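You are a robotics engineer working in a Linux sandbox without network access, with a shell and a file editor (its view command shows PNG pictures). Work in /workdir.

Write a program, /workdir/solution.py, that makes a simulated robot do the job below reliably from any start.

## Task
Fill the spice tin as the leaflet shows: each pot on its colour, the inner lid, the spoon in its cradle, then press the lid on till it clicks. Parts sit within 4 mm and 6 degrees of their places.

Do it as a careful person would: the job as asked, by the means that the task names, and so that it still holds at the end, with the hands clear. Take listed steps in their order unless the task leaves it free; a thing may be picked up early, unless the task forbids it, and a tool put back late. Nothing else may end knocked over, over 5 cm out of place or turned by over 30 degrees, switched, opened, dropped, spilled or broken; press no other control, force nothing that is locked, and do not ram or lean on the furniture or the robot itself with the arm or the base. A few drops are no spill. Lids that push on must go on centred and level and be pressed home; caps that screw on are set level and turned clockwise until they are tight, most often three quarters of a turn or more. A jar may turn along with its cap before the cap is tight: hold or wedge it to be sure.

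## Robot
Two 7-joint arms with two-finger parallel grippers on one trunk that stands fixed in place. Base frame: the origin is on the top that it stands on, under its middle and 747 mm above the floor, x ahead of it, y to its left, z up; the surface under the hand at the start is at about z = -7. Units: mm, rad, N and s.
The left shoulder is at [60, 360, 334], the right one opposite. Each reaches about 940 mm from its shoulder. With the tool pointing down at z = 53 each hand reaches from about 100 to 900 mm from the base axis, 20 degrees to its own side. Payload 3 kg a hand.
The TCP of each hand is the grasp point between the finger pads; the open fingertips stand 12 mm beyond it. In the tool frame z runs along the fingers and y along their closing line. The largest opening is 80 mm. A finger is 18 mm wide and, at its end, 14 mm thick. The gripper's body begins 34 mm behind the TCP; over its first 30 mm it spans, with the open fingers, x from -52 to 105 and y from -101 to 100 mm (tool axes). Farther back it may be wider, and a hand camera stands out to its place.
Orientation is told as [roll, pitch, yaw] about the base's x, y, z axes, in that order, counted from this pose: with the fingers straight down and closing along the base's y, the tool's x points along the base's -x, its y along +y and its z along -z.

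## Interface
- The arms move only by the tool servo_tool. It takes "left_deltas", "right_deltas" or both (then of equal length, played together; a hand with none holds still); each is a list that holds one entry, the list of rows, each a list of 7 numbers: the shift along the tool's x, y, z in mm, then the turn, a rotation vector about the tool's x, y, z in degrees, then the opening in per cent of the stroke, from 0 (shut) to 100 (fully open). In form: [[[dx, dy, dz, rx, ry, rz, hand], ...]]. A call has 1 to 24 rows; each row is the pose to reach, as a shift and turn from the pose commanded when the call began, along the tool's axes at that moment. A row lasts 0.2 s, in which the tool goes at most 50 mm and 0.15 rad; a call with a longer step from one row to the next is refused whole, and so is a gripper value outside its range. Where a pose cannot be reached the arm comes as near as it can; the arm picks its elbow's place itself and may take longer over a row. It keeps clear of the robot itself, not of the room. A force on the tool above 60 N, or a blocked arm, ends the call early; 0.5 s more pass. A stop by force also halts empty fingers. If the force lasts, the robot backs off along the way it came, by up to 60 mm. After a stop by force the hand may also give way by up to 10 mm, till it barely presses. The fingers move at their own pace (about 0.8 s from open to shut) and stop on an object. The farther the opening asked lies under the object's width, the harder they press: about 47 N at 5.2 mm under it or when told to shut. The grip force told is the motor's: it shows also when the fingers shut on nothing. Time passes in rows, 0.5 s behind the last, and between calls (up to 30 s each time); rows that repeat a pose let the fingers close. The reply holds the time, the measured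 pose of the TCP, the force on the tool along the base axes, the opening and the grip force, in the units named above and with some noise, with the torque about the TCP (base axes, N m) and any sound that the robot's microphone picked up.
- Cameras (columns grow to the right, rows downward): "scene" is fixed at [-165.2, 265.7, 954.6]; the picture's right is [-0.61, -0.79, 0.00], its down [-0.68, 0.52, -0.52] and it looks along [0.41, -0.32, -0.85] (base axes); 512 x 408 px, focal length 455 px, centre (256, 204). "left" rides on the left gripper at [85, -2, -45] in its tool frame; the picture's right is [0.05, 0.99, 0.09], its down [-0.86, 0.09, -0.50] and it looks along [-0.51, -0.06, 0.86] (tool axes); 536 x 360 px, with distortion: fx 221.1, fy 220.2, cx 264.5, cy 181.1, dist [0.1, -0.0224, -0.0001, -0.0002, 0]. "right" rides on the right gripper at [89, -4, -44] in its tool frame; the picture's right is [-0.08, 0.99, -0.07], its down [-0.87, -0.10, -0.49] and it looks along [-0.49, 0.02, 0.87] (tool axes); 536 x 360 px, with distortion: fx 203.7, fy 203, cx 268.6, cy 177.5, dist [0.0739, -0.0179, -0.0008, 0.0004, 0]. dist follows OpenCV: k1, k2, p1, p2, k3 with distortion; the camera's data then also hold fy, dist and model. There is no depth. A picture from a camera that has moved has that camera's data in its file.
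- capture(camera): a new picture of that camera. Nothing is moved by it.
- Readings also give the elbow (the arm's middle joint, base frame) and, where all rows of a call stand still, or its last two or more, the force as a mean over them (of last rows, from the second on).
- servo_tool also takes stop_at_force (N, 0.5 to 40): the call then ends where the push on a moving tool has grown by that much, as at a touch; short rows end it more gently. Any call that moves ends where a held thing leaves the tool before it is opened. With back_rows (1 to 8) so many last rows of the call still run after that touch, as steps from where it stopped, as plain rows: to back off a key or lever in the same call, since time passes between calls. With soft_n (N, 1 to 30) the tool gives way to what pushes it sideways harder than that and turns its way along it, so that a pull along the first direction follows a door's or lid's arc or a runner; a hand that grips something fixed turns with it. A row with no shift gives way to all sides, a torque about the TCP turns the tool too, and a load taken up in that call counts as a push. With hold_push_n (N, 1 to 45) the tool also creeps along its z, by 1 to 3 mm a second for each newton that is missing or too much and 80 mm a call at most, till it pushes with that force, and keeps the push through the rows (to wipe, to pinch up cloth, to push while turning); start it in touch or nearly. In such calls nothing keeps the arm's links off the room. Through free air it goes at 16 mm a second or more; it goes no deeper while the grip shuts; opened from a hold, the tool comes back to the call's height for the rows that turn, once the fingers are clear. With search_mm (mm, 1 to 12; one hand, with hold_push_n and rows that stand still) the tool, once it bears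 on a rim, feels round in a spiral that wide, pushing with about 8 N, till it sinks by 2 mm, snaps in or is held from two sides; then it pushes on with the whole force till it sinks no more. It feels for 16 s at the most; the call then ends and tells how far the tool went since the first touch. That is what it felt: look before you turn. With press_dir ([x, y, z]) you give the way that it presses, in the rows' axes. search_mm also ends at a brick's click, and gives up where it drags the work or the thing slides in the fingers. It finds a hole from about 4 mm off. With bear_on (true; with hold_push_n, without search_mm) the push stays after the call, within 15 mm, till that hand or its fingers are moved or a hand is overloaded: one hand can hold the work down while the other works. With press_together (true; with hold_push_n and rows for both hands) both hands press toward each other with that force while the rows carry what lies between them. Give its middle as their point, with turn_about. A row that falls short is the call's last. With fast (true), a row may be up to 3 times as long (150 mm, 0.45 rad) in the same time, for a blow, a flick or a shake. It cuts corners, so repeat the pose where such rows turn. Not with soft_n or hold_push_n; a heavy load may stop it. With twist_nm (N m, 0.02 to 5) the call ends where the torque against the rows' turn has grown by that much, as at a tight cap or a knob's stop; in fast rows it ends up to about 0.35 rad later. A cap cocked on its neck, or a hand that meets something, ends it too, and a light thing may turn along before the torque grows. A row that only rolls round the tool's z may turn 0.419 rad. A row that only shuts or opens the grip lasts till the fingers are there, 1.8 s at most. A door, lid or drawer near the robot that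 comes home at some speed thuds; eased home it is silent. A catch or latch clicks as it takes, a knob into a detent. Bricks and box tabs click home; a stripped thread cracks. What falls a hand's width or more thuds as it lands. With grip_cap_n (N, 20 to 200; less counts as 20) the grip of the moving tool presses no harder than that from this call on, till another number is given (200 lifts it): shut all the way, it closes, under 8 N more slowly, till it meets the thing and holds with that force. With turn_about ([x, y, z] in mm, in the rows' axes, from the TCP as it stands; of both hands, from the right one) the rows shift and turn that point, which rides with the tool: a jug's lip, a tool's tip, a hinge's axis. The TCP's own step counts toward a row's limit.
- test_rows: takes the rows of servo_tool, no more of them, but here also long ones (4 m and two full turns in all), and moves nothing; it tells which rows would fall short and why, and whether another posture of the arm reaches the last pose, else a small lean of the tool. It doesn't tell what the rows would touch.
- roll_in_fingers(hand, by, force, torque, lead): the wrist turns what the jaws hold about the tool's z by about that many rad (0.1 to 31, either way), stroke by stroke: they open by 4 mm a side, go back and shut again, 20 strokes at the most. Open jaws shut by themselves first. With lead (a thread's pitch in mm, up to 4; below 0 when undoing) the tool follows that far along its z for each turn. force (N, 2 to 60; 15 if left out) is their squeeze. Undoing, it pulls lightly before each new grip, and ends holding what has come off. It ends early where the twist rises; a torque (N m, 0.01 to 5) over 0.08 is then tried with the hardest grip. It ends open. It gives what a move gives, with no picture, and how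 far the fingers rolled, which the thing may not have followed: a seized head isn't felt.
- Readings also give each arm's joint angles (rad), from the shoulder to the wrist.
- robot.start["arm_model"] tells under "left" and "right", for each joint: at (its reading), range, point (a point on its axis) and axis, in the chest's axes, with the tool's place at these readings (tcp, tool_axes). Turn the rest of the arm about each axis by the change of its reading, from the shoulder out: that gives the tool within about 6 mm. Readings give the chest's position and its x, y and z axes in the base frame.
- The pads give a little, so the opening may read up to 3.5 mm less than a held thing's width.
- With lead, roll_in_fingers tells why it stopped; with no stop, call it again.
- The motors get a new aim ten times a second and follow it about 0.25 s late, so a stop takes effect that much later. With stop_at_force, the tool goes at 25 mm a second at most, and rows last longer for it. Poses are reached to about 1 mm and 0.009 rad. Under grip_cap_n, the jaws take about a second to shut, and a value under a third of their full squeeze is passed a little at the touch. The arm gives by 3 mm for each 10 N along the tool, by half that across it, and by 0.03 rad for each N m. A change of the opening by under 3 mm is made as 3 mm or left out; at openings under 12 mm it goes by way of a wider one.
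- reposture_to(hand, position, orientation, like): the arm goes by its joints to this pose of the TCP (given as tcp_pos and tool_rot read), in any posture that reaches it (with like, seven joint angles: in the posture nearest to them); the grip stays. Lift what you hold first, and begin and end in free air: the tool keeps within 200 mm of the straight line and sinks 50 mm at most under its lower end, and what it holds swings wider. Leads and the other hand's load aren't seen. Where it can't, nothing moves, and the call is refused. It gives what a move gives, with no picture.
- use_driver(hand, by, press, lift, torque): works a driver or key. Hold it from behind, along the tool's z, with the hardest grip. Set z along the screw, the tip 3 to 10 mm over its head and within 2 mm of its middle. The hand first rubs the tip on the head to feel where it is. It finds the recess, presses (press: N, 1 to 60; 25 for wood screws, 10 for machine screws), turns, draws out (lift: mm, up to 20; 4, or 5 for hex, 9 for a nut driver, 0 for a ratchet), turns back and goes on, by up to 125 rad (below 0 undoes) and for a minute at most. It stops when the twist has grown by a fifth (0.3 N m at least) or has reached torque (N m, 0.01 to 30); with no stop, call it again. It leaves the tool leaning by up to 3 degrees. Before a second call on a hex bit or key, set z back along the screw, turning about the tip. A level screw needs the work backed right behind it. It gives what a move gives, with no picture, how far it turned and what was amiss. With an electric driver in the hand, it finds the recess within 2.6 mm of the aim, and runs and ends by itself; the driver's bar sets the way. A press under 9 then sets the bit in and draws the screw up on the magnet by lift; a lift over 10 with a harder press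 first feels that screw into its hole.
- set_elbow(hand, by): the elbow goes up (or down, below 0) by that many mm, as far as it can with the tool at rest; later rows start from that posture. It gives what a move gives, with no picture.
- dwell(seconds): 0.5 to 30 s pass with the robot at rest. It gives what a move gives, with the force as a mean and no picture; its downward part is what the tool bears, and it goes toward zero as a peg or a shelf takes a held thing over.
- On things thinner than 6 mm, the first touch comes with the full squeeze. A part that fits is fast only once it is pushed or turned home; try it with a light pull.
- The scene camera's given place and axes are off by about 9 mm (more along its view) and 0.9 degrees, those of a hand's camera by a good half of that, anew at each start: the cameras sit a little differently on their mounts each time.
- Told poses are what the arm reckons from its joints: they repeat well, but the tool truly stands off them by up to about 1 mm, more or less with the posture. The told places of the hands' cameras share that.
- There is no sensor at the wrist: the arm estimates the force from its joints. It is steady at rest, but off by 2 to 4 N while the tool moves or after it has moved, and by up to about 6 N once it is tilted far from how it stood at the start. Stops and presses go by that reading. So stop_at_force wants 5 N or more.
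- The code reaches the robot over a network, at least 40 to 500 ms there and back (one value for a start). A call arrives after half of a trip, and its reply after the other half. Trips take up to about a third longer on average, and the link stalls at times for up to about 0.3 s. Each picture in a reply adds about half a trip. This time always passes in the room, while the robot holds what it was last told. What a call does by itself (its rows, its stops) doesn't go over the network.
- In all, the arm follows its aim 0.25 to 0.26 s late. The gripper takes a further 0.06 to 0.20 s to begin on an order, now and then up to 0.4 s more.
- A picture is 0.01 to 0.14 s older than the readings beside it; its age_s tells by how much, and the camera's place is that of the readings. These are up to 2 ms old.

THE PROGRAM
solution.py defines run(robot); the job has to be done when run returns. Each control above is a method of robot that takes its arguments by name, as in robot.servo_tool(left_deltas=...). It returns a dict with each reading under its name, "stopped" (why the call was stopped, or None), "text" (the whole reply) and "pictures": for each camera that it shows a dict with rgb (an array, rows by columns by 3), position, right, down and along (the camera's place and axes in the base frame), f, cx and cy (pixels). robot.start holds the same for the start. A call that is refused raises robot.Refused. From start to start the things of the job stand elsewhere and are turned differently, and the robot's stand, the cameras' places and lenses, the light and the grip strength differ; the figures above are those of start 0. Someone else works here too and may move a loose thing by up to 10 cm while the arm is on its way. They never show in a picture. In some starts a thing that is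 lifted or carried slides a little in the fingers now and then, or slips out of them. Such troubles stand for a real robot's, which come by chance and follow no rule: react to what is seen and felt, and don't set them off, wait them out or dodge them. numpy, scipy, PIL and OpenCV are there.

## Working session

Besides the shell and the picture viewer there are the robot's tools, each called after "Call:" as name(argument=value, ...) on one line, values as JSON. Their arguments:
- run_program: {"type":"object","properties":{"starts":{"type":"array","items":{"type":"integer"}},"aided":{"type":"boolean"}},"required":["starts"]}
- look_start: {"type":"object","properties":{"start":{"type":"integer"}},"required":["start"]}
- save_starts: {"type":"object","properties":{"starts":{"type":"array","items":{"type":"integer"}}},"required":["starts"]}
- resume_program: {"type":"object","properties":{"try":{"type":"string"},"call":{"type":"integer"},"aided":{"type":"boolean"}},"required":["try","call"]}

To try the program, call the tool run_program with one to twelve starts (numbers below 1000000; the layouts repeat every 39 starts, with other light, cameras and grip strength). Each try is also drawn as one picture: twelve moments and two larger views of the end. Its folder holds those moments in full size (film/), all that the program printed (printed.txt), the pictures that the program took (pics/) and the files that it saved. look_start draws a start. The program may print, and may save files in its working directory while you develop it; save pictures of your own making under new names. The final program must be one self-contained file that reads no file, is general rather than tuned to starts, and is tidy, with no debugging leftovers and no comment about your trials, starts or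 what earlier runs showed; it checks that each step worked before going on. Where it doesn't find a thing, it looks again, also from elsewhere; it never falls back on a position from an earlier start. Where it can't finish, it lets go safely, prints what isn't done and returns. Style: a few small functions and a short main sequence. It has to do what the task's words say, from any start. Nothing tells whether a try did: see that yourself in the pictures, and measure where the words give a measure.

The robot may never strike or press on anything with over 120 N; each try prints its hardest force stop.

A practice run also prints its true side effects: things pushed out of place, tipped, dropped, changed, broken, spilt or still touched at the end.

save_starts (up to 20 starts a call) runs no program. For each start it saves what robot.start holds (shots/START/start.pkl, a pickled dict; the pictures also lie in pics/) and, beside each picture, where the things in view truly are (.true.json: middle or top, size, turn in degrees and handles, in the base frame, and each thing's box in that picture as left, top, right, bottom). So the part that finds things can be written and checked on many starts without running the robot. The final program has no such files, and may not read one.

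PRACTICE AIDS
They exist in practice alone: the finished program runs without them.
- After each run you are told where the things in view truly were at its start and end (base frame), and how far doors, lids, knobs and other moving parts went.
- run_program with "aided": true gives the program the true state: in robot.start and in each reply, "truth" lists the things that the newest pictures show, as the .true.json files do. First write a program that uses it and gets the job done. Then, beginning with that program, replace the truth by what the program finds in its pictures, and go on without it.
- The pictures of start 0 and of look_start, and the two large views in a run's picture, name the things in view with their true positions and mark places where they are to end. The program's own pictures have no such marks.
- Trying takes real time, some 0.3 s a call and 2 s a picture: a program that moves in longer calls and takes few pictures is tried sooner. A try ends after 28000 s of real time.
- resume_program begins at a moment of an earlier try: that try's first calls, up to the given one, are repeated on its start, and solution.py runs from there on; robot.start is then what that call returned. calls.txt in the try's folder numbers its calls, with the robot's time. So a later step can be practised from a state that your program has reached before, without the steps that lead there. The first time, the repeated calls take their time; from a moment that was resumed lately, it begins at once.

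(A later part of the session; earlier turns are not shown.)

```bash
cd /workdir && cat src/c_see.py
```

```text
# ---------------------------------------------------------------- seeing

Tiles = namedtuple("Tiles", "centres width")
CELL = 3
GAMMA = 1.75  # blurred edges keep their place only in linear light
# How far a fit is expected to shift and turn a thing.
LOOSE, LEVEL, ON_TABLE = (5, 5, 5, 0.1, 0.1, 0.1), (3, 3, 0.3, 0, 0, 0.05), (5, 5, 0, 0, 0, 0.05)
GOOD_FIT, FAIR_FIT, COLOUR_GAP = 0.5, 0.38, 0.5
FINGER_BOXES = [lattice((-10, 10), (-1, 15.5), (-7, 12.5)), lattice((-12, 12), (6, 28), (-36, -5))]


def sample(image, pixels):
    """The image at a two-dimensional array of pixel positions."""
    return cv2.remap(image, pixels.astype(np.float32), None, cv2.INTER_LINEAR,
                     borderMode=cv2.BORDER_REPLICATE)


class View:
    """One picture of a hand camera. Its methods take points in the camera's frame."""

    def __init__(self, arm, picture):
        self.arm, self.tool, self.opening = arm, arm.pose, arm.opening
        told = np.eye(4)
        told[:3] = np.column_stack([picture[key] for key in ("right", "down", "along", "position")])
        self.mount = inv(self.tool) @ told
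        self.focal = np.array([picture["f"], picture.get("fy", picture["f"])])
        self.centre = np.array([picture["cx"], picture["cy"]])
        self.distortion = picture.get("dist", np.zeros(5))
        self.rgb = cv2.GaussianBlur(picture["rgb"].astype(np.float32), (0, 0), 0.6)
        self.haze = 0.4 * self.rgb.mean()
        self.tone = np.log(self.rgb + self.haze)

    @property
    def pose(self):
        return self.tool @ self.arm.camera_fix @ self.mount

    def pixels(self, points):
        depth = np.maximum(points[..., 2], 0.45 * norm(points, axis=-1))
        x, y = points[..., 0] / depth, points[..., 1] / depth
        k1, k2, p1, p2, k3 = self.distortion
        square = x * x + y * y
        gain = 1 + square * (k1 + square * (k2 + square * k3)) + 2 * (p1 * y + p2 * x)
        return np.stack([x * gain + p2 * square, y * gain + p1 * square], -1) * self.focal + self.centre

    def shows(self, points, past_fingers=True):
        """Which of the points fall in the picture, and not on the fingers."""
        mask = np.zeros(self.rgb.shape[:2], np.uint8)
        mask[4:-4, 4:-4] = 1
        from_tool = inv(self.pose) @ self.tool
        for box, side in itertools.product(FINGER_BOXES if past_fingers else [], (-1, 1)):
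            corners = apply(from_tool, (box + (0, self.opening / 2, 0)) * (1, side, 1))
            cv2.fillConvexPoly(mask, cv2.convexHull(self.pixels(corners).astype(np.int32)), 0)
        pixels = np.clip(self.pixels(points), 0, np.array(mask.shape[::-1]) - 1).astype(int)
        return (mask[pixels[..., 1], pixels[..., 0]] > 0) & (unit(points)[..., 2] > 0.5)

    def edges(self, points, tangents, reach):
        """For each outline point: its normal, the pixels along that to an edge, and a weight."""
        pixels = self.pixels(points)
        along = unit(self.pixels(points + 0.1 * tangents) - pixels)
        normals = along[:, ::-1] * (-1, 1)
        steps = np.arange(-np.ceil(reach) - 1, np.ceil(reach) + 1.1, 0.5)
        lines = pixels[:, None] + normals[:, None] * steps[:, None]
        both = np.array([sample(self.rgb, lines + side * along[:, None]) for side in (-0.7, 0.7)]) + 1
        mean = both.mean(axis=(0, 2), keepdims=True)
        before, after = (both / mean) ** GAMMA / GAMMA * mean / (mean + self.haze)
        slope = norm((before + after)[:, 2:] - (before + after)[:, :-2], axis=2) / 2
        askew = norm(after - before, axis=2)[:, 2:-2] / 1.4
        left, middle, right, steps = slope[:, :-2], slope[:, 1:-1], slope[:, 2:], steps[2:-2]
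        strength = np.maximum(middle - 1.5 * askew, 0) * (middle >= np.maximum(left, right))
        best = np.argmax(np.sqrt(strength) * np.exp(-(steps / reach) ** 2), axis=1)
        chosen = np.arange(len(points)), best
        fine = (right - left)[chosen] / np.maximum((2 * middle - left - right)[chosen], 1e-6)
        return normals, steps[best] + np.clip(fine, -1, 1) / 4, np.minimum(strength[chosen] / 0.07, 1)

    def edge_map(self, xs, ys, z):
        """Edge directions (as doubled angles) on a level grid, and where the grid is seen."""
        points = apply(inv(self.pose), np.dstack([*np.meshgrid(xs, ys), np.full((len(ys), len(xs)), z)]))
        blur = 0.35 * CELL * self.focal[0] / (self.pose[2, 3] - z)
        plan = sample(cv2.GaussianBlur(self.tone, (0, 0), blur), self.pixels(points))
        slope = cv2.Sobel(plan, -1, 0, 1) - 1j * cv2.Sobel(plan, -1, 1, 0)
        doubled = (slope * slope).sum(axis=2) / 64
        seen = self.shows(points)
        return seen * doubled / (np.abs(doubled) + 0.07 ** 2), seen.astype(np.float32)


def facing(views, point, count):
    """The nearest few of the views that have the point in their field."""
    sights = {view: apply(inv(view.pose), point) for view in views}
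    inside = [view for view, sight in sights.items()
              if unit(sight)[2] > 0.5 and np.all(np.abs(view.pixels(sight) - view.centre) < 1.15 * view.centre)]
    return sorted(inside, key=lambda view: norm(sights[view]))[:count]


def visible(view, points, covers):
    """Which of the points (base frame) the view shows, with those things in the way."""
    shown = view.shows(apply(inv(view.pose), points))
    for thing in covers:
        shown &= ~thing.hides(points, view.pose[:3, 3])
    return shown


def align(views, outline, placing, spread, reach):
    """Fit parameters, expected within +-spread, so that an outline lies on the pictures' edges.

    placing(parameters, view) maps the model into the camera's frame, and outline(view, that map)
    gives its visible points and tangents. Returns the parameters and the share that fits.
    """
    count = len(spread)
    x = np.zeros(count)
    for margin in np.geomspace(reach, 1, reach + 2):
        table = [np.zeros((0, count + 3))]
        for view in views:
            placed = placing(x * spread, view)
            points, tangents = outline(view, placed)
            if len(points) < 8:
                continue
            seen = apply(placed, points)
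            span = max(1.5, margin * view.focal[0] / np.median(seen[:, 2]))
            normals, offsets, weights = view.edges(seen, tangents @ placed[:3, :3].T, span)
            nudged = [apply(placing((x + d) * spread, view), points) for d in 1e-3 * np.eye(count)]
            slopes = 1e3 * ((view.pixels(np.array(nudged)) - view.pixels(seen)) * normals).sum(axis=2)
            table.append(np.c_[slopes.T, offsets, weights, np.full(len(points), span / 3)])
        table = np.vstack(table)
        slopes, (offsets, weights, slack) = table[:, :count], table[:, count:].T
        step = np.zeros(count)
        for _ in range(5):
            weighted = slopes.T * weights / (1 + ((offsets - slopes @ step) / slack) ** 2)
            step = np.linalg.solve(weighted @ slopes + np.eye(count), weighted @ offsets - x)
        x += step
    fits = np.abs(offsets - slopes @ step) < 1.5 * slack
    return x * spread, (weights * fits).sum() / (len(fits) + 10)


def outliner(thing, covers=()):
    def outline(view, placed):
        points, tangents = silhouette(thing.shape, inv(placed)[:3, 3])
        itself = thing.at(view.pose @ placed @ grow(1 / thing.scale))
        shown = visible(view, apply(itself.frame, points), [itself, *covers])
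        return points[shown], tangents[shown]
    return outline


def fit(thing, views, covers=(), spread=LOOSE, reach=7):
    """The thing as it fits the views best near its pose, and the share of its outline that fits."""
    pivot = apply(thing.pose, np.array([0, 0, 0.7 * thing.height]))

    def posed(x):
        return thing.at(shift(*pivot + x[:3]) @ turn(*x[3:]) @ shift(*-pivot) @ thing.pose)

    covers = [other for other in covers if other.distance(pivot) < thing.radius + 120]
    x, score = align(facing(views, thing.middle, 5), outliner(thing, covers),
                     lambda x, view: inv(view.pose) @ posed(x).frame, np.array(spread), reach)
    return posed(x), score


def refit(thing, views, covers, spread=LOOSE):
    """The best of a level, a close and a wide fit, with a preference in that order."""
    fits = [fit(thing.settled(), views, covers, np.minimum(spread, LEVEL), 3), fit(thing, views, covers, spread, 3),
            fit(thing, views, covers, spread, 9)]
    return fits[np.argmax([score + bonus for (_, score), bonus in zip(fits, (0.1, 0.03, 0))])]


def tiling(area, width=120):
    return Tiles(lattice(*(np.arange(first + width / 2, last + width / 3, width) for first, last in zip(*area))), width)


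def hunt(guesses, views, tiles):
    """Slide the guesses (things at the origin) over the tiles. Yields placings of them, likeliest first."""
    size = tiles.width // CELL
    xs, ys = (np.arange(min(along) - 240, max(along) + 240, CELL) for along in tiles.centres.T)
    level = np.median([(g.pose @ shift(z=0.6 * g.height))[2, 3] for g in guesses])
    maps = {view: [sliding_window_view(m, (size, size)) for m in view.edge_map(xs, ys, level)] for view in views}
    peaks = []
    for x, y in tiles.centres:
        nearest = facing(views, np.array([x, y, level]), 4)
        for guess in guesses if nearest else []:
            placed = guess.at(shift(x, y) @ guess.pose)
            votes, voters = np.zeros((size, size)), 0.5
            for view in nearest:
                eye, (edges, seen) = view.pose[:3, 3], maps[view]
                points, tangents = silhouette(guess.shape, apply(inv(placed.frame), eye))
                strokes = apply(placed.frame, np.array([points[::2], points[::2] + 0.1 * tangents[::2]]))
                rays = strokes[:, ~placed.hides(strokes[0], eye)] - eye
                spots, ahead = eye[:2] + rays[..., :2] * (level - eye[2]) / rays[..., 2:]
                cells, once = np.unique(np.round((spots - (xs[0], ys[0])) / CELL), axis=0, return_index=True)
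                column, row = np.clip(cells.astype(int) - size // 2, 0, (len(xs) - size, len(ys) - size)).T
                doubled = ((unit(ahead - spots)[once] @ (1, -1j)) ** 2).astype(np.complex64)
                votes += np.tensordot(doubled, edges[row, column], 1).real / len(row)
                voters += seen[row[::4], column[::4]].mean(axis=0)
            votes = cv2.GaussianBlur(votes / voters, (0, 0), 0.6)
            for row, column in np.argwhere((votes == cv2.dilate(votes, np.ones((13, 13)))) & (votes > 0.1)):
                spot = (x, y) + CELL * (np.array([column, row]) - size // 2)
                peaks.append((votes[row, column], spot, guess))
    taken = np.zeros((0, 2))
    for _, spot, guess in sorted(peaks, key=lambda peak: -peak[0]):
        if np.sum(norm(taken - spot, axis=1) < 30) < 3 + len(guesses) // 20:
            taken = np.vstack([taken, spot])
            yield guess.at(shift(*spot) @ guess.pose)


def colours_at(points, views, covers):
    """The colours that the views show at the points, as shares of white."""
    found = [np.zeros((0, 3))]
    for view in views:
        colours = sample(view.rgb, view.pixels(apply(inv(view.pose), points))[None])[0]
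        found.append(colours[visible(view, points, covers)] / view.arm.white)
    return np.vstack(found)


def colour_gap(colours, wanted, share=0.35):
    """How unlike the wanted colour the best share of the samples is; the rest may be glare or labels."""
    def traits(rgb):
        grey = np.mean(rgb, axis=-1, keepdims=True)
        hue = (rgb - grey) / np.hypot(norm(rgb - grey, axis=-1, keepdims=True), 0.17)
        return np.concatenate([hue, 0.45 * np.log(grey + 0.15)], axis=-1)

    if len(colours) < 5:
        return 1.0
    return np.quantile(norm(traits(colours) - traits(np.array(wanted)), axis=1), share)


def pad_edges():
    """The dark pads' edges on the open fingers (tool frame): points, tangents and outward normals."""
    edges = [((8.5, 49.5, -3), (8.5, 49.5, 7), (0, 1, 0)), ((8.5, 41.5, 10), (8.5, 47.5, 10), (0, 0, 1)),
             ((-6, 48.7, -5.2), (7, 48.7, -5.2), (0, 1, 0))]
    rows = [np.array([point, unit(np.subtract(end, start)), outward]) * (1, side, 1)
            for start, end, outward in edges for point in np.linspace(start, end, 10) for side in (-1, 1)]
    return np.swapaxes(rows, 0, 1)


def centre_camera(arm, views):
    """Correct the place of a hand's camera by where it sees that hand's open fingers."""
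    points, tangents, outward = pad_edges()
    from_tool = inv(views[0].pose) @ views[0].tool
    shade = np.median([view.tone.mean(axis=2) for view in views], axis=0)
    tries = lattice(range(-12, 13), range(-12, 13), range(-20, 21, 2)) @ from_tool[:3, :3]
    outside, inside = (sample(shade, views[0].pixels(apply(from_tool, tries[:, None] + points + side * outward)))
                       for side in (1.0, -1.0))
    rough = tries[np.argmax(np.clip(outside - inside, -0.5, 0.5).sum(axis=1))]

    def outline(view, placed):
        shown = view.shows(apply(placed, points), past_fingers=False)
        return points[shown], tangents[shown]

    fine, _ = align(views, outline, lambda x, view: inv(view.pose) @ view.tool @ shift(*rough + x),
                    np.full(3, 3.0), reach=2)
    arm.camera_fix = shift(*-rough - fine) @ arm.camera_fix


def measure_tin(tin, views):
    """Fit the tin's pose and size together with the way each camera is turned on its mount."""
    def posed(x):
        pose = tin.pose @ shift(*x[:3]) @ turn(z=x[3])
        return Thing(tin.name, TIN, tin.scale + x[4], pose)

    def fixed(x, arm):
        return turn(*x[5:8] if arm.side == "left" else x[8:]) @ arm.camera_fix

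    x, score = align(views, outliner(tin),
                     lambda x, view: inv(view.tool @ fixed(x, view.arm) @ view.mount) @ posed(x).frame,
                     np.array([8, 8, 8, 0.1, 0.04] + 6 * [0.01]), reach=14)
    for arm in {view.arm for view in views}:
        arm.camera_fix = fixed(x, arm)
    return posed(x), score


def read_wells(tin, views):
    """The tin, turned as in the leaflet, and the seat of each colour in it."""
    for arm in {view.arm for view in views}:
        own = [view for view in views if view.arm is arm]
        board = colours_at(apply(tin.frame, at_height(loop(125), 0)), own, [tin])
        arm.white = arm.white * np.median(board[board[:, 2] >= np.median(board[:, 2])], axis=0)
    floors = [colours_at(apply(tin.frame @ shift(*well), TIN.skin), views, [tin]) for well in WELLS]
    gaps = [[colour_gap(floor, colour) for floor in floors] for colour in POT_COLOURS.values()]
    wells = dict(zip(POT_COLOURS, at_height(WELLS, FLOOR)[linear_sum_assignment(gaps)[1]]))
    yaw = turn(z=np.arctan2(wells["orange"][1], wells["orange"][0]))
    return tin.at(tin.pose @ yaw), {name: shift(*apply(inv(yaw), well)) for name, well in wells.items()}


def mismatch(thing, colour, views, covers, share=0.35):
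    """How unlike that colour the thing looks, counting it against it if a pot's colour is nearer."""
    if colour is None:
        return 0.0
    seen = colours_at(apply(thing.frame, thing.shape.skin), facing(views, thing.middle, 4), [thing, *covers])
    gap, rival = colour_gap(seen, colour, share), min(colour_gap(seen, other, share) for other in POT_COLOURS.values())
    return gap + (gap - rival if thing.shape is POT else 0)


def tiles_in_colour(guess, views, area, covers):
    """The small tiles of the area that stand out most in the colour of the guess (a thing at the origin)."""
    centres, width = tiling(area, 30)
    gaps = np.array([mismatch(guess.at(shift(x, y) @ guess.pose), guess.colour, views, covers, 0.6) for x, y in centres])
    round_about = np.array([np.quantile(gaps[norm(centres - centre, axis=1) < 80], 0.4) for centre in centres])
    return Tiles(centres[np.argsort(gaps - 0.6 * round_about)[:16]], width)


def clashes(thing, other):
    is_twin = thing.shape is other.shape and norm(thing.middle - other.middle) < 1.3 * thing.radius
    return is_twin or other.distance(thing.corners).min() < -12


def search(group, guesses, views, tiles, known):
    """Look for things of one shape on the tiles. Gives a merit and a pose for each that is found."""
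    def gaps(one):
        return np.array([mismatch(one, thing.colour, views, known) for thing in group])

    def doubt(one):
        """Against a find: that it is sunk into other things, or far from where the thing was."""
        was = [min(norm(one.middle - thing.middle), 200) for thing in group if thing.pose is not None]
        return 1.5 * sum(np.mean(other.distance(one.corners) < -1.5) for other in known) + sum(was) / 1500

    roughs = (one for one in itertools.islice(hunt(guesses, views, tiles), 200) if gaps(one).min() < 1.5 * COLOUR_GAP)
    fits = [fit(rough, views, known) for rough in itertools.islice(roughs, 15 + 6 * len(group))]
    fits += [fit(one.at(one.pose @ shift(z=36 * one.scale) @ DOWN), views, known)
             for one, score in fits if one.is_toppled and score > FAIR_FIT]
    found, merits = [], []
    for one, score in sorted(fits, key=lambda pair: doubt(pair[0]) - pair[1]):
        if score > 0.6 * FAIR_FIT and not any(clashes(one, other) for other in found):
            one, score = refit(one, views, known)
            gap = gaps(one)
            if score > 0.85 * FAIR_FIT and gap.min() < COLOUR_GAP and not any(clashes(one, other) for other in known):
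                found.append(one)
                merits.append(np.where(gap < COLOUR_GAP, score - gap / 2 - doubt(one), 0))
    pairs = zip(*linear_sum_assignment(np.reshape(merits, (-1, len(group))), maximize=True))
    return {group[k]: (merits[n][k], found[n].pose) for n, k in pairs if merits[n][k] > 0.1}
```

```bash
cd /workdir && cat src/d_arm.py src/e_bench.py
```

```text
# ---------------------------------------------------------------- moving

class Trouble(Exception):
    """A step did not work out."""


def hand_points(opening, tip):
    """Points on the fingers (as far out as tip), the gripper's body, the camera and the wrist (tool frame)."""
    finger = np.vstack([lattice(np.linspace(-9, 9, 5), np.linspace(0, 14, 4), [tip]),
                        *(lattice((-9, 9), [y], [z]) for y, z in ((15, -5), (20, -13), (25, -21), (26, -30)))])
    return np.vstack([*((finger + (0, opening / 2, 0)) * (1, side, 1) for side in (-1, 1)),
                      lattice((-20, 20), range(-98, 99, 7), [-34]), lattice((-32, 32), range(-100, 101, 20), (-52, -85)),
                      lattice(range(62, 123, 12), (-22, 0, 22), [-38]), lattice((-52, 120), (-20, 20), (-55, -80)),
                      *(at_height(loop(46)[::6], z) for z in (-115, -150, -200, -260))])


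class Arm:
    def __init__(self, robot, side):
        self.robot, self.side, self.sign = robot, side, 1 if side == "left" else -1
        self.shoulder = np.add(robot.start["chest position"], robot.start["arm_model"][side]["point"][0])
        self.camera_fix, self.white = np.eye(4), np.ones(3)
        self.width, self.load, self.clicked, self.dead_ends = 80.0, None, False, []
        self.read(robot.start)

    def read(self, reply):
        pose = shift(*reply[self.side + "_tcp_pos"])
        pose[:3, :3] = Rotation.from_euler("xyz", reply[self.side + "_tool_rot"]).as_matrix() @ DOWN[:3, :3]
        if self.load:
            self.load.pose = pose @ inv(self.pose) @ self.load.pose
        self.pose, self.opening, self.view = pose, reply[self.side + "_opening"], None
        self.elbow = reply[self.side + "_elbow"] - self.shoulder
        self.clicked |= bool(re.search("heard:.*(click|snap)", reply["text"]))
        return reply

    def look(self):
        self.view = self.view or View(self, self.robot.capture(camera=self.side)["pictures"][self.side])
        return self.view

    def rows(self, poses):
        steps = inv(self.pose) @ np.array(poses)
        turns = Rotation.from_matrix(steps[:, :3, :3]).as_rotvec(degrees=True)
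        for last, this in zip(turns, turns[1:]):  # count on past half a turn
            this -= 360 * unit(this) * (norm(this - last) > 180)
        return {self.side + "_deltas": [np.c_[steps[:, :3, 3], turns, [self.width / 0.8] * len(steps)].tolist()]}

    def reaches(self, poses):
        """How many of the poses the arm could go through in turn."""
        try:
            short = re.search(r"fall short: row (\d+)", self.robot.test_rows(**self.rows(poses))["text"])
        except self.robot.Refused:
            return 0
        return int(short[1]) - 1 if short else len(poses)

    def follow(self, corners, pace=45.0, retreat=True, **options):
        """Go through the poses, by pace mm a row. True if a touch that was asked for ends the move."""
        path = [self.pose]
        for corner in corners:
            last, step = path[-1], inv(path[-1]) @ corner
            spin = Rotation.from_matrix(step[:3, :3]).as_rotvec()
            count = int(max(norm(step[:3, 3]) / pace, norm(spin) / 0.13)) + 1
            path += [last @ shift(*step[:3, 3] * k) @ turn(*spin * k) for k in np.arange(1, count + 1) / count]
        for k in range(1, len(path), 24):
            reply = self.read(self.robot.servo_tool(**self.rows(path[k:k + 24]), **options))
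            if reply["stopped"] and "as was asked" in reply["text"]:
                return True
            if "blocked" in reply["text"] and retreat:
                self.follow([path[k - 1]], retreat=False)
            if reply["stopped"] or "out of reach" in reply["text"]:
                raise Trouble(f"the {self.side} arm stopped: {reply['stopped'] or 'out of reach'}")
        return False

    def rise(self, height):
        """Go up to that height, and toward half reach if the way straight up is barred."""
        bearing, radius, z, *attitude = self.polar(self.pose)
        if z < height - 5:
            tops = [self.unpolar(bearing, r, height, *attitude) for r in np.linspace(radius, 400, 3)]
            self.follow([next((top for top in tops if self.reaches([top])), tops[-1])])

    def grip(self, width):
        self.width = width
        self.read(self.robot.servo_tool(**self.rows([self.pose] * 3)))

    def polar(self, pose):
        """A pose as bearing, radius, height, two leans and the roll, seen from the shoulder."""
        x, y, _ = pose[:3, 3] - self.shoulder
        local = turn(z=-np.arctan2(y, x)) @ pose @ DOWN
        roll = wrap(heading(local) + self.sign * np.pi / 4) - self.sign * np.pi / 4
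        lean = Rotation.from_matrix((local @ turn(z=-roll))[:3, :3]).as_rotvec()
        return np.array([np.arctan2(y, x), np.hypot(x, y), pose[2, 3], lean[0], lean[1], roll])

    def unpolar(self, bearing, radius, z, lean_x, lean_y, roll):
        place = shift(*self.shoulder[:2]) @ turn(z=bearing) @ shift(radius, 0, z)
        return place @ turn(lean_x, lean_y) @ turn(z=roll) @ DOWN

    def route(self, start, end, berth=320):
        """Poses along the straight way, bent so that it gives the shoulder a berth."""
        first, last = self.polar(start), self.polar(end)
        share, sweep = np.arange(1, 7) / 6, (last[0] - first[0]) / np.pi
        way = first + np.outer(share, last - first)
        chord = np.sinc(sweep) / sum(k * np.sinc(k * sweep) / r for k, r in ((1 - share, first[1]), (share, last[1])))
        swerve = 400 * np.minimum(share, 1 - share) * min(1, 3 * abs(sweep) + abs(last[5] - first[5]) / 2)
        way[:, 1] = np.maximum(chord, np.minimum(way[:, 1] + swerve, berth))
        return [self.unpolar(*row) for row in way]

    def strain(self, poses):
        """How awkward the poses are for the arm; infinite where they are out of its reach."""
        axes = np.swapaxes(poses[..., :3, :3], -1, -2)
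        flange = poses[..., :3, 3] - 207 * axes[..., 2, :] - self.shoulder
        outward = unit(np.einsum("...ij,...j", axes[..., :2, :2], flange[..., :2]))
        reach = norm(flange - 88 * np.einsum("...i,...ij", outward, axes[..., :2, :]), axis=-1)
        roll = np.abs(wrap(np.arctan2(-outward[..., 1], -outward[..., 0]) + self.sign * np.pi / 4))
        cost = ((reach - np.clip(reach, 260, 650)) / 25) ** 2 + (roll / 2) ** 4
        return np.where((reach > 188) & (reach < 708) & (roll < 2.75), cost, np.inf)

    def is_splayed(self):
        """Whether the elbow has swung far out to one side."""
        x, y = unit((self.pose @ shift(z=-207))[:2, 3] - self.shoulder[:2])
        return abs(self.elbow @ (-y, x, 0)) > 160

    def reposture(self, pose, twist=0.0):
        """Go by the joints, elbow up, with the shoulder twisted against the upper arm by that much."""
        bearing, *_, roll = self.polar(pose)
        try:
            reply = self.read(self.robot.reposture_to(
                hand=self.side, position=pose[:3, 3].tolist(),
                orientation=Rotation.from_matrix((pose @ DOWN)[:3, :3]).as_euler("xyz").tolist(),
                like=[twist - self.sign * bearing, 0, -twist, 2.3, 0, 0.85, self.sign * roll]))
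        except self.robot.Refused as refusal:
            raise Trouble(f"the {self.side} arm finds no way: {refusal}") from refusal
        if reply["stopped"]:
            raise Trouble(f"the {self.side} arm stopped: {reply['stopped']}")


# ---------------------------------------------------------------- the workplace

AREA = (60, -780), (660, 900)
# Where the left camera looks to cover the table: x, y, distance, yaw, pitch. The right one mirrors it.
INNER_SIGHTS = [(350, 290, 400, 0, 0.4), (310, 170, 340, 0, 0.7), (340, 60, 380, -0.9, 0.4)]
OUTER_SIGHTS = [(360, 380, 400, 0.9, 0.4), (340, 550, 400, 0, 0.5), (340, 660, 380, 1.2, 0.3)]
HIGH = 320  # a hand at this height passes over the leaflet
LEANS = np.radians([-30, -20, -10, 0, 10, 20, 30, 38, 45, 70])
# Grips on a toppled pot: place along its axis, width, depth of the fingertips past the axis, the tool's two leans.
RESCUES = ([(46.5, 15.5, depth, 0, lean) for depth in (5, -1) for lean in (-90, -70, -45, 45, 60, 75, 90)]
           + [(z, 55, depth, 0, lean) for z, depth in ((18, 8), (9, 0), (18, -4), (27, -4), (18, -12), (27, -12))
              for lean in (-150, -120, -90, -60, *range(45, 170, 15))]
           + [(width / 2, width, depth, lean, 0) for width, depth in ((36, -12), (53, 4)) for lean in (-90, 90)])
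Move = namedtuple("Move", "cost take leave opening")
PEDESTAL = Shape([], [disc(92, -400, 80)], None, None, True)


def viewpoint(target, distance, yaw, pitch):
    """The tool pose from which the hand's camera faces the target."""
    return shift(*target) @ turn(z=yaw) @ turn(y=pitch) @ DOWN @ shift(0.5 * distance - 87, 0, 45 - 0.87 * distance)


def grips(part):
    """Ways to hold a part: the tool's poses in its frame, before and after the fingers shut, and the openings.

    There is a row for each kind of grip and a column for each yaw. Fingers that come down askew
    turn the part into line as they shut.
    """
    (places, tips, width), scale = part.shape.hold, part.scale
    kinds = [(shift(scale * x, 0, scale * tips + 12 * np.cos(lean) + 8 * np.sin(abs(lean))), askew,
              turn(y=lean) @ DOWN, scale * width + 15) for x, askew in places for lean in LEANS]
    if part.is_toppled:
        kinds = [(shift(z=scale * z), 0, turn(*np.radians(leans)) @ DOWN @ shift(z=depth - 12), scale * width + 9)
                 for z, width, depth, *leans in RESCUES]
    yaws = np.array([turn(z=yaw) for yaw in around(2 if part.shape is SPOON else 24)])
    rows = [(place @ yaws @ turn(z=askew) @ tool, place @ yaws @ tool, opening) for place, askew, tool, opening in kinds]
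    return map(np.array, zip(*rows))


class Bench:
    """The two arms, of which one works while the other stands aside, and what is known of the things."""

    def __init__(self, robot):
        self.arms = [Arm(robot, "left"), Arm(robot, "right")]
        self.arm, self.aside = self.arms[0], {}
        self.tin = self.layout = self.wells = None
        self.parts, self.seated = [], []
        self.taken_at, self.clicked = None, False
        self.slants = itertools.cycle((1.0, -1.5, -2.4, 1.6, -0.8))

    def known(self, *left_out):
        names = [thing.name for thing in left_out]
        return [thing for thing in [self.tin, *self.parts] if thing.pose is not None and thing.name not in names]

    def goal(self, part, stop=None):
        """Where the part is to go: to its seat in the tin, unless there is a stopover."""
        return self.tin.pose @ shift(*self.tin.scale * part.seat[:3, 3]) if stop is None else stop

    def is_covered(self):
        lid = self.parts[-1]
        return lid.pose is not None and norm((lid.middle - self.tin.middle)[:2]) < self.tin.radius

    def above(self, poses):
        """The tool poses, lifted so that a held part passes over the tin."""
        lifted = np.array(poses)
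        lifted[..., 2, 3] = np.maximum(poses[..., 2, 3], self.tin.pose[2, 3] + 130 * self.tin.scale + 12)
        return lifted

    def crowding(self, poses, hand, things, least_gap=2):
        """How near the hand comes to anything at these poses; infinite where it would touch."""
        points = hand @ np.swapaxes(poses[..., :3, :3], -1, -2) + poses[..., None, :3, 3]
        beside, behind, up = np.moveaxis(apply(inv(self.layout), points), -1, 0)
        leaflet = 205 + 0.45 * up - behind
        pedestals = [Thing("robot", PEDESTAL, pose=shift(*arm.shoulder)) for arm in self.arms]
        gap = np.min([up + BOARD, 830 - np.abs(beside), np.maximum(leaflet, 4 + leaflet / 30)]
                     + [thing.distance(points) for thing in things + pedestals], axis=(0, -1))
        return np.where(gap > least_gap, 30 / (np.abs(gap - least_gap) + 1), np.inf)

    def costs(self, arm, part, pose, holds, openings):
        """The cost of each of these grips on the part at that pose."""
        tools, there = pose @ holds, part.at(pose)
        unsteady = 12 * (1 + np.minimum(holds[..., 2, 2], tools[..., 2, 2])) + norm(holds[..., :2, 3], axis=-1) / (
            3 if part.is_toppled else 20)
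        failed = sum(norm((tools - tried) @ grow(60), axis=(-2, -1)) < 20 for tried in arm.dead_ends)
        costs = np.maximum(arm.strain(tools), arm.strain(self.above(tools))) + unsteady + 20 * failed
        costs[tools[..., 2, 2] > -0.48] = np.inf
        near = [thing for thing in self.known(part) if thing.distance(there.middle) < 280]
        tip, least_gap = (12, 0) if part.is_toppled else (6, 2)
        for opening, (back, weight) in itertools.product(set(openings), ((0, 0.8), (18, 0.2), (40, 0.2))):
            chosen, hand = np.isfinite(costs) & (openings == opening)[:, None], hand_points(opening, tip) - (0, 0, back)
            costs[chosen] += weight * self.crowding(tools[chosen], hand, near + [there], least_gap)
        return costs

    def options(self, arm, part, stop):
        """A choice of moves that bring a part to its goal, best first."""
        goal, (takes, leaves, openings) = self.goal(part, stop), grips(part)
        total = (self.costs(arm, part, part.pose, takes, openings)[:, :, None]
                 + self.costs(arm, part, goal, leaves, openings)[:, None])
        total[np.any(takes != leaves, axis=(1, 2, 3))] += np.inf if stop is None else 6
        if part.shape.is_round:
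            total += 0.3 * np.abs(wrap(around(24) + heading(goal) - around(24)[:, None] - heading(part.pose)))
        else:
            total += np.where(np.eye(takes.shape[1]), 0, np.inf)
        ranked = np.argsort(total, axis=None)[:np.isfinite(total).sum()]
        choice = ranked[np.unique(np.geomspace(1, len(ranked), 30).astype(int)) - 1] if len(ranked) else ranked
        return [Move(total[row, i, j], part.pose @ takes[row, i], goal @ leaves[row, j], openings[row])
                for row, i, j in zip(*np.unravel_index(choice, total.shape))]

    def plan(self, part, stop):
        """The best of those moves that the working arm can make, if need be from another posture."""
        arm, moves = self.arm, self.options(self.arm, part, stop)
        for afresh in ([True] if arm in self.aside else [False, True]) if moves else []:
            if afresh:
                self.swing(moves[0].take)
            for move in (move for move in moves if afresh or move.cost < moves[0].cost + 6):
                over, play = self.above(move.take), [shift(x, y, -3) @ move.leave for x, y in lattice((-3, 3), (-3, 3))]
                there, onward = [*arm.route(arm.pose, over), move.take, over], arm.route(over, self.above(move.leave)) + play
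                reached = arm.reaches(there + onward)
                if reached == len(there + onward):
                    return move
                if afresh:
                    arm.dead_ends.append(move.take if reached < len(there) else move.leave)
        raise Trouble(f"the {arm.side} arm can't move the {part.name}")

    def swing(self, pose):
        """Bring the arm into its natural posture, high above a pose and not too near the shoulder."""
        arm = self.arm
        bearing, radius, *_, roll = arm.polar(pose)
        arm.rise(HIGH)
        arm.reposture(arm.unpolar(bearing, np.clip(radius, 380, 480), HIGH, 0, 0, roll))
        self.aside.pop(arm, None)

    def travel(self, pose):
        """Bring the working hand to a pose that lies above the things."""
        arm = self.arm
        is_far = norm((pose - arm.pose)[:2, 3]) > 100
        for afresh in [True] if arm in self.aside or (is_far and arm.is_splayed() and not arm.load) else [False, True]:
            if afresh:
                self.swing(pose)
            for route in (arm.route(arm.pose, pose, berth) for berth in (320, 400)):
                if arm.reaches(route) == len(route):
                    arm.follow(route, pace=25 if arm.load else 45)
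                    return
        raise Trouble(f"the {arm.side} arm finds no way")

    def room(self, arm):
        """How far a hand may go to its side. There may be a wall beyond the work and the robot's own width."""
        return 320 if self.layout is None else np.clip(arm.sign * self.layout[1, 3] + 670, 320, 780)

    def use(self, arm):
        """Work with this arm; the other stands aside, with its shoulder turned away if it has the room."""
        for other in self.arms:
            if other is not arm and self.aside.get(other, 0) < self.room(other) - 20:
                bearing, radius, *_ = other.polar(shift(430, other.sign * self.room(other)) @ DOWN)
                other.rise(HIGH)
                other.reposture(other.unpolar(bearing, radius, HIGH, 0, 0, 0), (radius > 470) * (abs(bearing) + 0.6))
                self.aside[other] = self.room(other)
        self.arm = arm

    def look_at(self, target, slant=0.0, distance=270, pitch=0.25):
        """A picture of the target, taken from about that angle beside the line from the shoulder."""
        arm, tries = self.arm, lattice(around(24) - np.pi, (-0.4, -0.15, 0.1, 0.35, 0.6))
        bearing = arm.polar(shift(*target) @ DOWN)[0]
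        poses = np.array([self.above(viewpoint(target, distance, bearing + yaw, lean)) for yaw, lean in tries])
        cost = arm.strain(poses) + self.crowding(poses, hand_points(80, 12), []) + (tries - (slant, pitch)) ** 2 @ (3, 8)
        self.travel(poses[np.argmin(cost)])
        return arm.look()

    def survey(self, arm, sights):
        """Pictures of the table from those sights for which the arm has room."""
        views = []
        self.use(arm)
        for x, y, distance, yaw, pitch in sights:
            if y < self.room(arm):
                arm.rise(HIGH - 80)
                self.travel(viewpoint((x, arm.sign * y, 0), distance, arm.sign * yaw, pitch))
                views.append(arm.look())
        return views
```

```bash
cd /workdir && cat src/f_find.py src/g_job.py src/z_tail.py
```

```text
# ---------------------------------------------------------------- finding

def find_tin(bench, views):
    """Find the tin in a survey, then measure it and true up the cameras from close by."""
    guesses = [Thing("tin", TIN, scale, shift(z=6) @ turn(z=yaw))
               for scale, yaw in lattice((0.93, 1.0, 1.07), around(24)[:4])]
    fits = [fit(rough, views, spread=(8, 8, 8, 0, 0, 0.1), reach=14)
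            for rough in itertools.islice(hunt(guesses, views, tiling(AREA)), 9)]
    if not fits:
        return False
    tin, _ = measure_tin(max(fits, key=lambda pair: pair[1])[0], views)
    bench.tin, _ = read_wells(tin, views)
    bench.layout = bench.tin.pose
    for arm in bench.arms[::-1]:
        views += bench.survey(arm, OUTER_SIGHTS)
        views += [bench.look_at(tin.middle, arm.sign * slant, 220) for slant in (0.4, -0.8, -2.0)]
    tin, score = measure_tin(tin, views)
    bench.tin, bench.wells = read_wells(tin, views)
    bench.layout = bench.tin.pose
    return score > GOOD_FIT


def find_everything(bench):
    for _ in range(3):
        views = []
        for arm in bench.arms:
            views += bench.survey(arm, INNER_SIGHTS)
            centre_camera(arm, views[-len(INNER_SIGHTS):])
        if find_tin(bench, views):
            break
    else:
        raise Trouble("the tin is nowhere to be seen")
    kinds = [[(name + " pot", POT, POT_COLOURS[name], seat) for name, seat in bench.wells.items()],
             [("inner lid", INNER_LID, POT_COLOURS["black"], shift(z=LEDGE))],
             [("spoon", SPOON, BRASS, CRADLE)], [("lid", LID, WALNUT, shift(z=LID_SEAT))]]
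    for kind in kinds:
        group = [Thing(name, shape, bench.tin.scale, None, colour, seat) for name, shape, colour, seat in kind]
        guesses = restings(group[0], bench.layout[2, 3] + np.array([2, -BOARD]))
        for part, (_, pose) in search(group, guesses, views, tiling(AREA), bench.known()).items():
            part.pose = pose
        bench.parts += group


def model_of(bench, thing):
    """What to match to the pictures for this thing, and the things that may hide it."""
    if thing is bench.tin:
        return joined(thing, bench.seated), bench.known(thing, *bench.seated)
    return thing, bench.known(thing)


def update(bench, thing, pose):
    for part in bench.seated if thing is bench.tin else []:
        part.pose = pose @ inv(thing.pose) @ part.pose
    thing.pose = pose


def track(bench, thing, *earlier):
    """Update a thing's pose from the present picture and earlier ones. False if it isn't near its old place."""
    (model, covers), view = model_of(bench, thing), bench.arm.look()
    seen, score = refit(model, [view, *earlier], covers, ON_TABLE if thing is bench.tin else LOOSE)
    least = FAIR_FIT if thing is bench.tin or norm(seen.middle - model.middle) < 4 else GOOD_FIT
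    if score < least or (thing is not bench.arm.load and mismatch(seen, thing.colour, [view], covers) > 1.3 * COLOUR_GAP):
        return False
    update(bench, thing, seen.pose)
    return True


def whereabouts(bench, model, views, area, covers):
    """Guesses at how a lost thing may rest, likeliest first, and the tiles on which to try them."""
    board, tiles = bench.layout[2, 3], tiling(area)
    if model.seat is None:
        yield [model.at(shift(z=board) @ turn(z=heading(model.pose) + yaw)) for yaw in (-0.3, 0, 0.3)], tiles
        return
    yield restings(model, board + np.array([-BOARD, 2, model.seat[2, 3] + 6])), tiles
    ways = [((-8, LEDGE), [0.2]), ([-4], (0.4, 0.65))]
    if model.shape is POT:
        tiles = tiles_in_colour(model.at(shift(z=board + 8)), views, area, covers)
        ways = [((-BOARD, 3, 40), [1.57]), ((-BOARD, 3), [2.43]), ((-8, 8, 24, 40), (0, 0.3, 0.6, 0.9, 1.25, 1.9))]
    for levels, tilts in ways:
        yield restings(model, board + np.array(levels), tilts), tiles


def seek(bench, thing, views, area, least_merit):
    """Search an area for a thing that has been moved or has fallen."""
    (model, covers), finds = model_of(bench, thing), [(0, None)]
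    for guesses, tiles in whereabouts(bench, model, views, area, covers):
        finds += search([model], guesses, views, tiles, covers).values()
        merit, pose = max(finds, key=lambda pair: pair[0])
        if merit > 0.45:
            break
    if merit > least_merit:
        update(bench, thing, pose)
    return merit > least_merit


def find(bench, thing, anew=False):
    """Bring a thing's pose up to date, looking ever more widely unless it is at its old place."""
    views = [bench.arm.look()]
    if thing.pose is not None:
        if not anew and track(bench, thing):
            return
        spot = np.r_[thing.middle[:2], bench.layout[2, 3] + 30]
        views.append(bench.look_at(spot, 0, 250, 0.45))
        if not anew and track(bench, thing):
            return
        views += [bench.look_at(spot, bench.arm.sign * next(bench.slants), 290, 0.1) for _ in range(2)]
        if seek(bench, thing, views, (spot[:2] - 180, spot[:2] + 180), 0.27):
            return
    for arm in [] if bench.arm.load else bench.arms:
        views += bench.survey(arm, INNER_SIGHTS + OUTER_SIGHTS)
    if not seek(bench, thing, views, AREA, 0.18):
        raise Trouble(f"the {thing.name} is nowhere to be seen")


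# ---------------------------------------------------------------- the job

def easiest(bench, part, stop=None):
    """The least cost of moving the part to its goal, and the arm that has it. An arm with little room is spared."""
    costs = [min((move.cost for move in bench.options(arm, part, stop)), default=np.inf)
             + 4 * (arm is not bench.arm) + 9 * (bench.room(arm) < 480) for arm in bench.arms]
    return min(costs), bench.arms[np.argmin(costs)]


def free_places(bench, part):
    """Poses beside the tin in which the part could be stood."""
    spots = [bench.layout @ shift(x, y) for x, y in lattice(range(-240, 321, 80), (-60, 20, 100))]
    return [spot @ turn(z=yaw) for spot in spots for yaw in around(1 if part.shape.is_round else 4)
            if all(norm((other.middle - spot[:3, 3])[:2]) > other.radius + part.radius + 15 for other in bench.known())]


def landings(part):
    """How a part may be left on a free place, and a cost for each way.

    A toppled pot is left aslant, so that it falls onto its foot, or else lying handy for a new grip.
    """
    if not part.is_toppled:
        return [(np.eye(4), 0)]
    slants = [(turn(z=way) @ turn(x=0.65), 0) for way in around(6)] + [(turn(x=np.pi / 2), 40)]
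    return [(part.resting(slant @ shift(z=-part.height / 3), 1).pose, cost) for slant, cost in slants]


def next_move(bench, part):
    """The arm to use, and a stopover if the part is best stood down and taken anew on its way."""
    best = (np.inf, None, None) if bench.is_covered() or part.is_toppled else (*easiest(bench, part), None)
    for place in free_places(bench, part) if best[0] > 32 else []:
        onward = easiest(bench, part.at(place))[0] + 5
        for landing, extra in landings(part):
            if onward + extra + 12 < best[0]:
                cost, arm = easiest(bench, part, place @ landing)
                best = min(best, (cost + onward + extra, arm, place @ landing), key=lambda move: move[0])
    if best[0] == np.inf:
        raise Trouble(f"the {part.name} is out of reach")
    return best[1:]


def pick_up(bench, part, stop):
    """Take the part and lift it. Returns the tool pose that would leave it at its goal."""
    arm, move = bench.arm, bench.plan(part, stop)
    arm.width = move.opening
    bench.travel(bench.above(move.take))
    if not track(bench, part):
        raise Trouble(f"the {part.name} has moved")
    from_above, move = arm.look(), bench.plan(part, stop)
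    arm.width, hold = move.opening, inv(part.pose) @ move.take
    bench.travel(bench.above(move.take))
    if arm.follow([move.take @ shift(z=-32)], stop_at_force=12) or not track(bench, part, from_above):
        raise Trouble(f"the way to the {part.name} has changed")
    take = part.pose @ hold
    arm.follow([take @ shift(z=-24), take], pace=4, stop_at_force=9)
    is_on_board = arm.pose[2, 3] < bench.layout[2, 3] + 15
    if norm((take - arm.pose)[:3, 3]) < 5 or is_on_board:
        arm.grip(0)
    if not 5 < arm.opening < move.opening - 4:
        arm.dead_ends.append(take)
        raise Trouble(f"the fingers missed the {part.name}")
    arm.load, part.pose, bench.taken_at = part, arm.pose @ inv(move.leave) @ bench.goal(part, stop), arm.pose
    arm.follow([shift(z=12) @ arm.pose, bench.above(arm.pose)], pace=20)
    return move.leave


def lower(bench, part, goal):
    """Look at the part in the hand and lower it onto the goal till it bears. True if it got there."""
    arm, as_taken = bench.arm, part.pose
    track(bench, part)
    slack = 5 + max(0, (part.pose - as_taken)[2, 3])
    if part.shape.is_round:
        goal = goal @ turn(z=heading(inv(goal) @ part.pose))
    leave = goal @ inv(part.pose) @ arm.pose
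    off_wall = shift(*(bench.tin.pose - goal)[:2, 3] * 0.035) @ leave
    if not arm.follow([shift(z=-6) @ bench.above(off_wall), shift(z=22) @ off_wall, shift(z=17) @ leave], stop_at_force=10):
        arm.follow([shift(z=16) @ leave, shift(z=-4) @ leave], pace=2, stop_at_force=7)
    return arm.pose[2, 3] - leave[2, 3] < slack


def press_home(arm):
    """Press the held lid down. True if it clicks."""
    arm.clicked = False
    arm.follow([shift(z=-22) @ arm.pose], pace=1.5, stop_at_force=38)
    if not arm.clicked:
        arm.follow([arm.pose] * 12, hold_push_n=45, press_dir=(-arm.pose[2, :3]).tolist())
    return arm.clicked


def set_down(bench, part, leave, stop):
    """Carry the held part to its goal and set it down there."""
    arm = bench.arm
    bench.travel(bench.above(leave))
    for _ in range(3):
        if stop is None and part.radius < 60 and not track(bench, bench.tin):
            before = bench.tin.pose
            find(bench, bench.tin)
            leave = bench.tin.pose @ inv(before) @ leave
            bench.travel(bench.above(leave))
        if lower(bench, part, bench.goal(part, stop)):
            break
        arm.follow([bench.above(arm.pose)], pace=15)
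    else:
        raise Trouble(f"the {part.name} doesn't go in")
    if part.shape is LID and stop is None:
        bench.clicked = press_home(arm)
    part.pose[2, 3] = bench.goal(part, stop)[2, 3]


def let_go(bench):
    """Open the fingers a little and rise. Returns a picture taken on the way."""
    arm = bench.arm
    arm.load = None
    if arm.width == 0:
        arm.grip(max(arm.opening, 11) + 9)
    arm.follow([arm.pose @ shift(z=-8), arm.pose @ shift(z=-25)])
    close_by = arm.look()
    arm.follow([bench.above(arm.pose)], pace=25)
    return close_by


def back_off(bench):
    """After a mishap: put back what the hand still holds, and rise."""
    arm = bench.arm
    if arm.load:
        arm.grip(0)
        if arm.opening > 4:
            arm.follow([bench.above(arm.pose)], pace=15)
            bench.travel(bench.above(bench.taken_at))
            arm.follow([bench.taken_at], stop_at_force=9)
    let_go(bench)


def is_seated(bench, part):
    distance, angle = part.offset(bench.goal(part))
    return angle < (7 if part.shape is POT else 5) and (bench.clicked if part.shape is LID else distance < 3.3)


def move_part(bench, part):
    arm, stop = next_move(bench, part)
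    bench.use(arm)
    if stop is None and part.radius > 60:
        bench.look_at(bench.tin.middle)
        find(bench, bench.tin)
        bench.use(arm)
    set_down(bench, part, pick_up(bench, part, stop), stop)
    close_by = let_go(bench)
    if part.pose[2, 2] < 0.95 or not track(bench, part, close_by):
        find(bench, part, anew=True)
    if stop is None and not bench.is_covered() and not track(bench, bench.tin, close_by):
        find(bench, bench.tin)


def put_in(bench, part, unsure):
    """Get one part onto its seat, starting afresh after each mishap."""
    reason = "it doesn't sit right"
    for _ in range(10):
        try:
            if unsure:
                back_off(bench)
                find(bench, part, anew=True)
                if not bench.is_covered():
                    find(bench, bench.tin)
            if not is_seated(bench, part):
                move_part(bench, part)
            if is_seated(bench, part):
                return bench.seated.append(part)
            unsure = False
        except Trouble as trouble:
            unsure, reason = True, trouble
    raise Trouble(f"the {part.name} is not in place ({reason})")


def put_in_layer(bench, layer):
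    """Put the parts in one by one, then see that all are still in place."""
    for part in layer:
        put_in(bench, part, unsure=part.pose is None)
    bench.look_at(bench.tin.middle)
    for part in layer:
        bench.seated.remove(part)
        put_in(bench, part, unsure=not track(bench, part))


def run(robot):
    bench = Bench(robot)
    try:
        find_everything(bench)
        *pots, inner_lid, spoon, lid = bench.parts
        for layer in (pots, [inner_lid, spoon], [lid]):
            put_in_layer(bench, layer)
        print("Done: the tin is filled and its lid has clicked home.")
    except (Trouble, robot.Refused) as trouble:
        left = ", ".join(part.name for part in bench.parts if part not in bench.seated)
        print(f"Stopped: {trouble}. Not put in: {left or 'all parts'}.")
        with suppress(Trouble, robot.Refused):
            back_off(bench)
    with suppress(Trouble, robot.Refused):
        bench.arm.rise(HIGH)


# ======== development log
import pickle as _pk, time as _tm, traceback as _tb
np.set_printoptions(precision=1, suppress=True, linewidth=200)
_LOG = open('log.txt', 'w'); _S = dict(clock=0, truth={}, shots=[], bench=None)
def _log(*a): print('%6.1f' % _S['clock'], *a, file=_LOG, flush=True)
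def _desc(t): return '%s c%s yaw%.1f tilt%.1f' % (t.name, t.middle, np.degrees(heading(t.pose)), np.degrees(np.arccos(min(1, t.pose[2, 2])))) if t.pose is not None else t.name + ' MISSING'
def _true(t):
    n = {'tin': 'steel spice tin', 'lid': 'spice tin lid', 'inner lid': 'flat inner lid', 'spoon': 'brass spice spoon'}.get(t.name, t.name.replace(' pot', ' spice pot'))
    x = _S['truth'].get(n)
    if not x: return ''
    if t.pose is None: return 'TRUE %s tilt %s' % (x['centre'], x['tilt'])
    return 'ERR %s%s ttilt %s' % (t.middle - x['centre'], '' if t.shape.is_round else ' dyaw %.1f' % np.degrees(wrap(heading(t.pose) - np.radians(x['yaw']))), x['tilt'])
def _extra(r): return ' | '.join(l for l in r['text'].split('\n') if not l.startswith(('left_', 'right_', 'chest', 'left joints', 'right joints', 'clock')))[:230].replace('the force on the tool changed by as much as was asked; the commanded pose now lies on the row\'s line, as far along as the tool got', 'TOUCH')
class _Spy:
    def __init__(s, r): s.r = r; s.start = r.start; s.Refused = r.Refused
    def __getattr__(s, name):
        def call(**k):
            try: r = getattr(s.r, name)(**k)
            except s.Refused as e: _log('   REFUSED', name, e); raise
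            _S['clock'] = r.get('clock', _S['clock'])
            side = k.get('hand') or k.get('camera') or ('left' if 'left_deltas' in k else 'right')
            if name == 'capture':
                _S['truth'].update({t['name']: t for t in r.get('truth') or []})
                b = _S['bench']; a = [a for a in b.arms if a.side == side][0]
                d = dict(r['pictures'][side], side=side, tool=a.pose, opening=a.opening, truth=r.get('truth'), tag=_S['clock'], fix=a.camera_fix, white=a.white,
                         things={t.name: t.pose for t in [b.tin] + b.parts if t}, scale=b.tin and b.tin.scale, seated=[t.name for t in b.seated], layout=b.layout)
                d['rgb'] = cv2.imencode('.png', d['rgb'])[1]; _S['shots'].append(d)
            elif name == 'test_rows':
                if 'short' in r['text']: _log('     test', r['text'][:200])
            else:
                _log('    ', name[:5], side[0], np.array(r[side + '_tcp_pos']), 'rot', np.degrees(r[side + '_tool_rot']).round(), 'F', np.array(r[side + '_force']), 'w', r[side + '_opening'], 'q', np.array(r[side + '_joint angles']), _extra(r))
            return r
        return call
def _wrap(name, before=None, after=None):
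    f = globals()[name]
    def g(*a, **k):
        if before: _log(before(*a, **k))
        t0 = _tm.process_time(); r = f(*a, **k)
        if after: _log(after(r, *a, **k), '(%.1fs)' % (_tm.process_time() - t0))
        return r
    globals()[name] = g
_fit = refit
def refit(*a, **k):
    r = _fit(*a, **k); _S['score'] = r[1]; _S['mm'] = -1; return r
_mm = mismatch
def mismatch(*a):
    _S['mm'] = _mm(*a); return _S['mm']
_wrap('track', after=lambda r, b, t, *a, **k: '  track%s #%d %s sc%.2f mm%.2f %s %s' % (' held' * (t is b.arm.load), len(_S['shots']) - 1, 'ok' if r else 'LOST', _S['score'], _S['mm'], _desc(t), _true(t)))
_wrap('seek', after=lambda r, b, t, *a: '  SEEK #%d %s %s %s' % (len(_S['shots']) - 1, r, _desc(t), _true(t)))
_wrap('measure_tin', after=lambda r, *a: '  measure s%.3f sc%.2f %s %s' % (r[0].scale, r[1], _desc(r[0]), _true(r[0])))
_wrap('find_everything', after=lambda r, b: 'FOUND\n' + '\n'.join('         found %s %s' % (_desc(t), _true(t)) for t in [b.tin] + b.parts))
_wrap('put_in', before=lambda b, p, unsure: ('PUT ' if unsure or p.offset(b.goal(p))[0] > 3.3 else 'ok ') + p.name)
_wrap('next_move', after=lambda r, b, p: '  move %s' % r[0].side + ('' if r[1] is None else ' STOPOVER %s' % r[1][:3, 3]))
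_wrap('lower', after=lambda r, b, p, g, *a: '  lower %s dz %.1f' % ('ok' if r else 'JAM', p.pose[2, 3] - g[2, 3]))
_wrap('is_seated', after=lambda r, b, p: '  seated? %s %s' % (r, np.array(p.offset(b.goal(p)))))
def _tinit(s, m): Exception.__init__(s, m); _log('TROUBLE', m)
Trouble.__init__ = _tinit
_binit = Bench.__init__
def _bi(s, r): _binit(s, r); _S['bench'] = s
Bench.__init__ = _bi
_run = run
def run(robot):
    try: _run(_Spy(robot))
    except Exception: _log(_tb.format_exc()); print(_tb.format_exc()[-600:])
    _log('END cpu', _tm.process_time()); _pk.dump(_S['shots'], open('shots.pkl', 'wb'))
```

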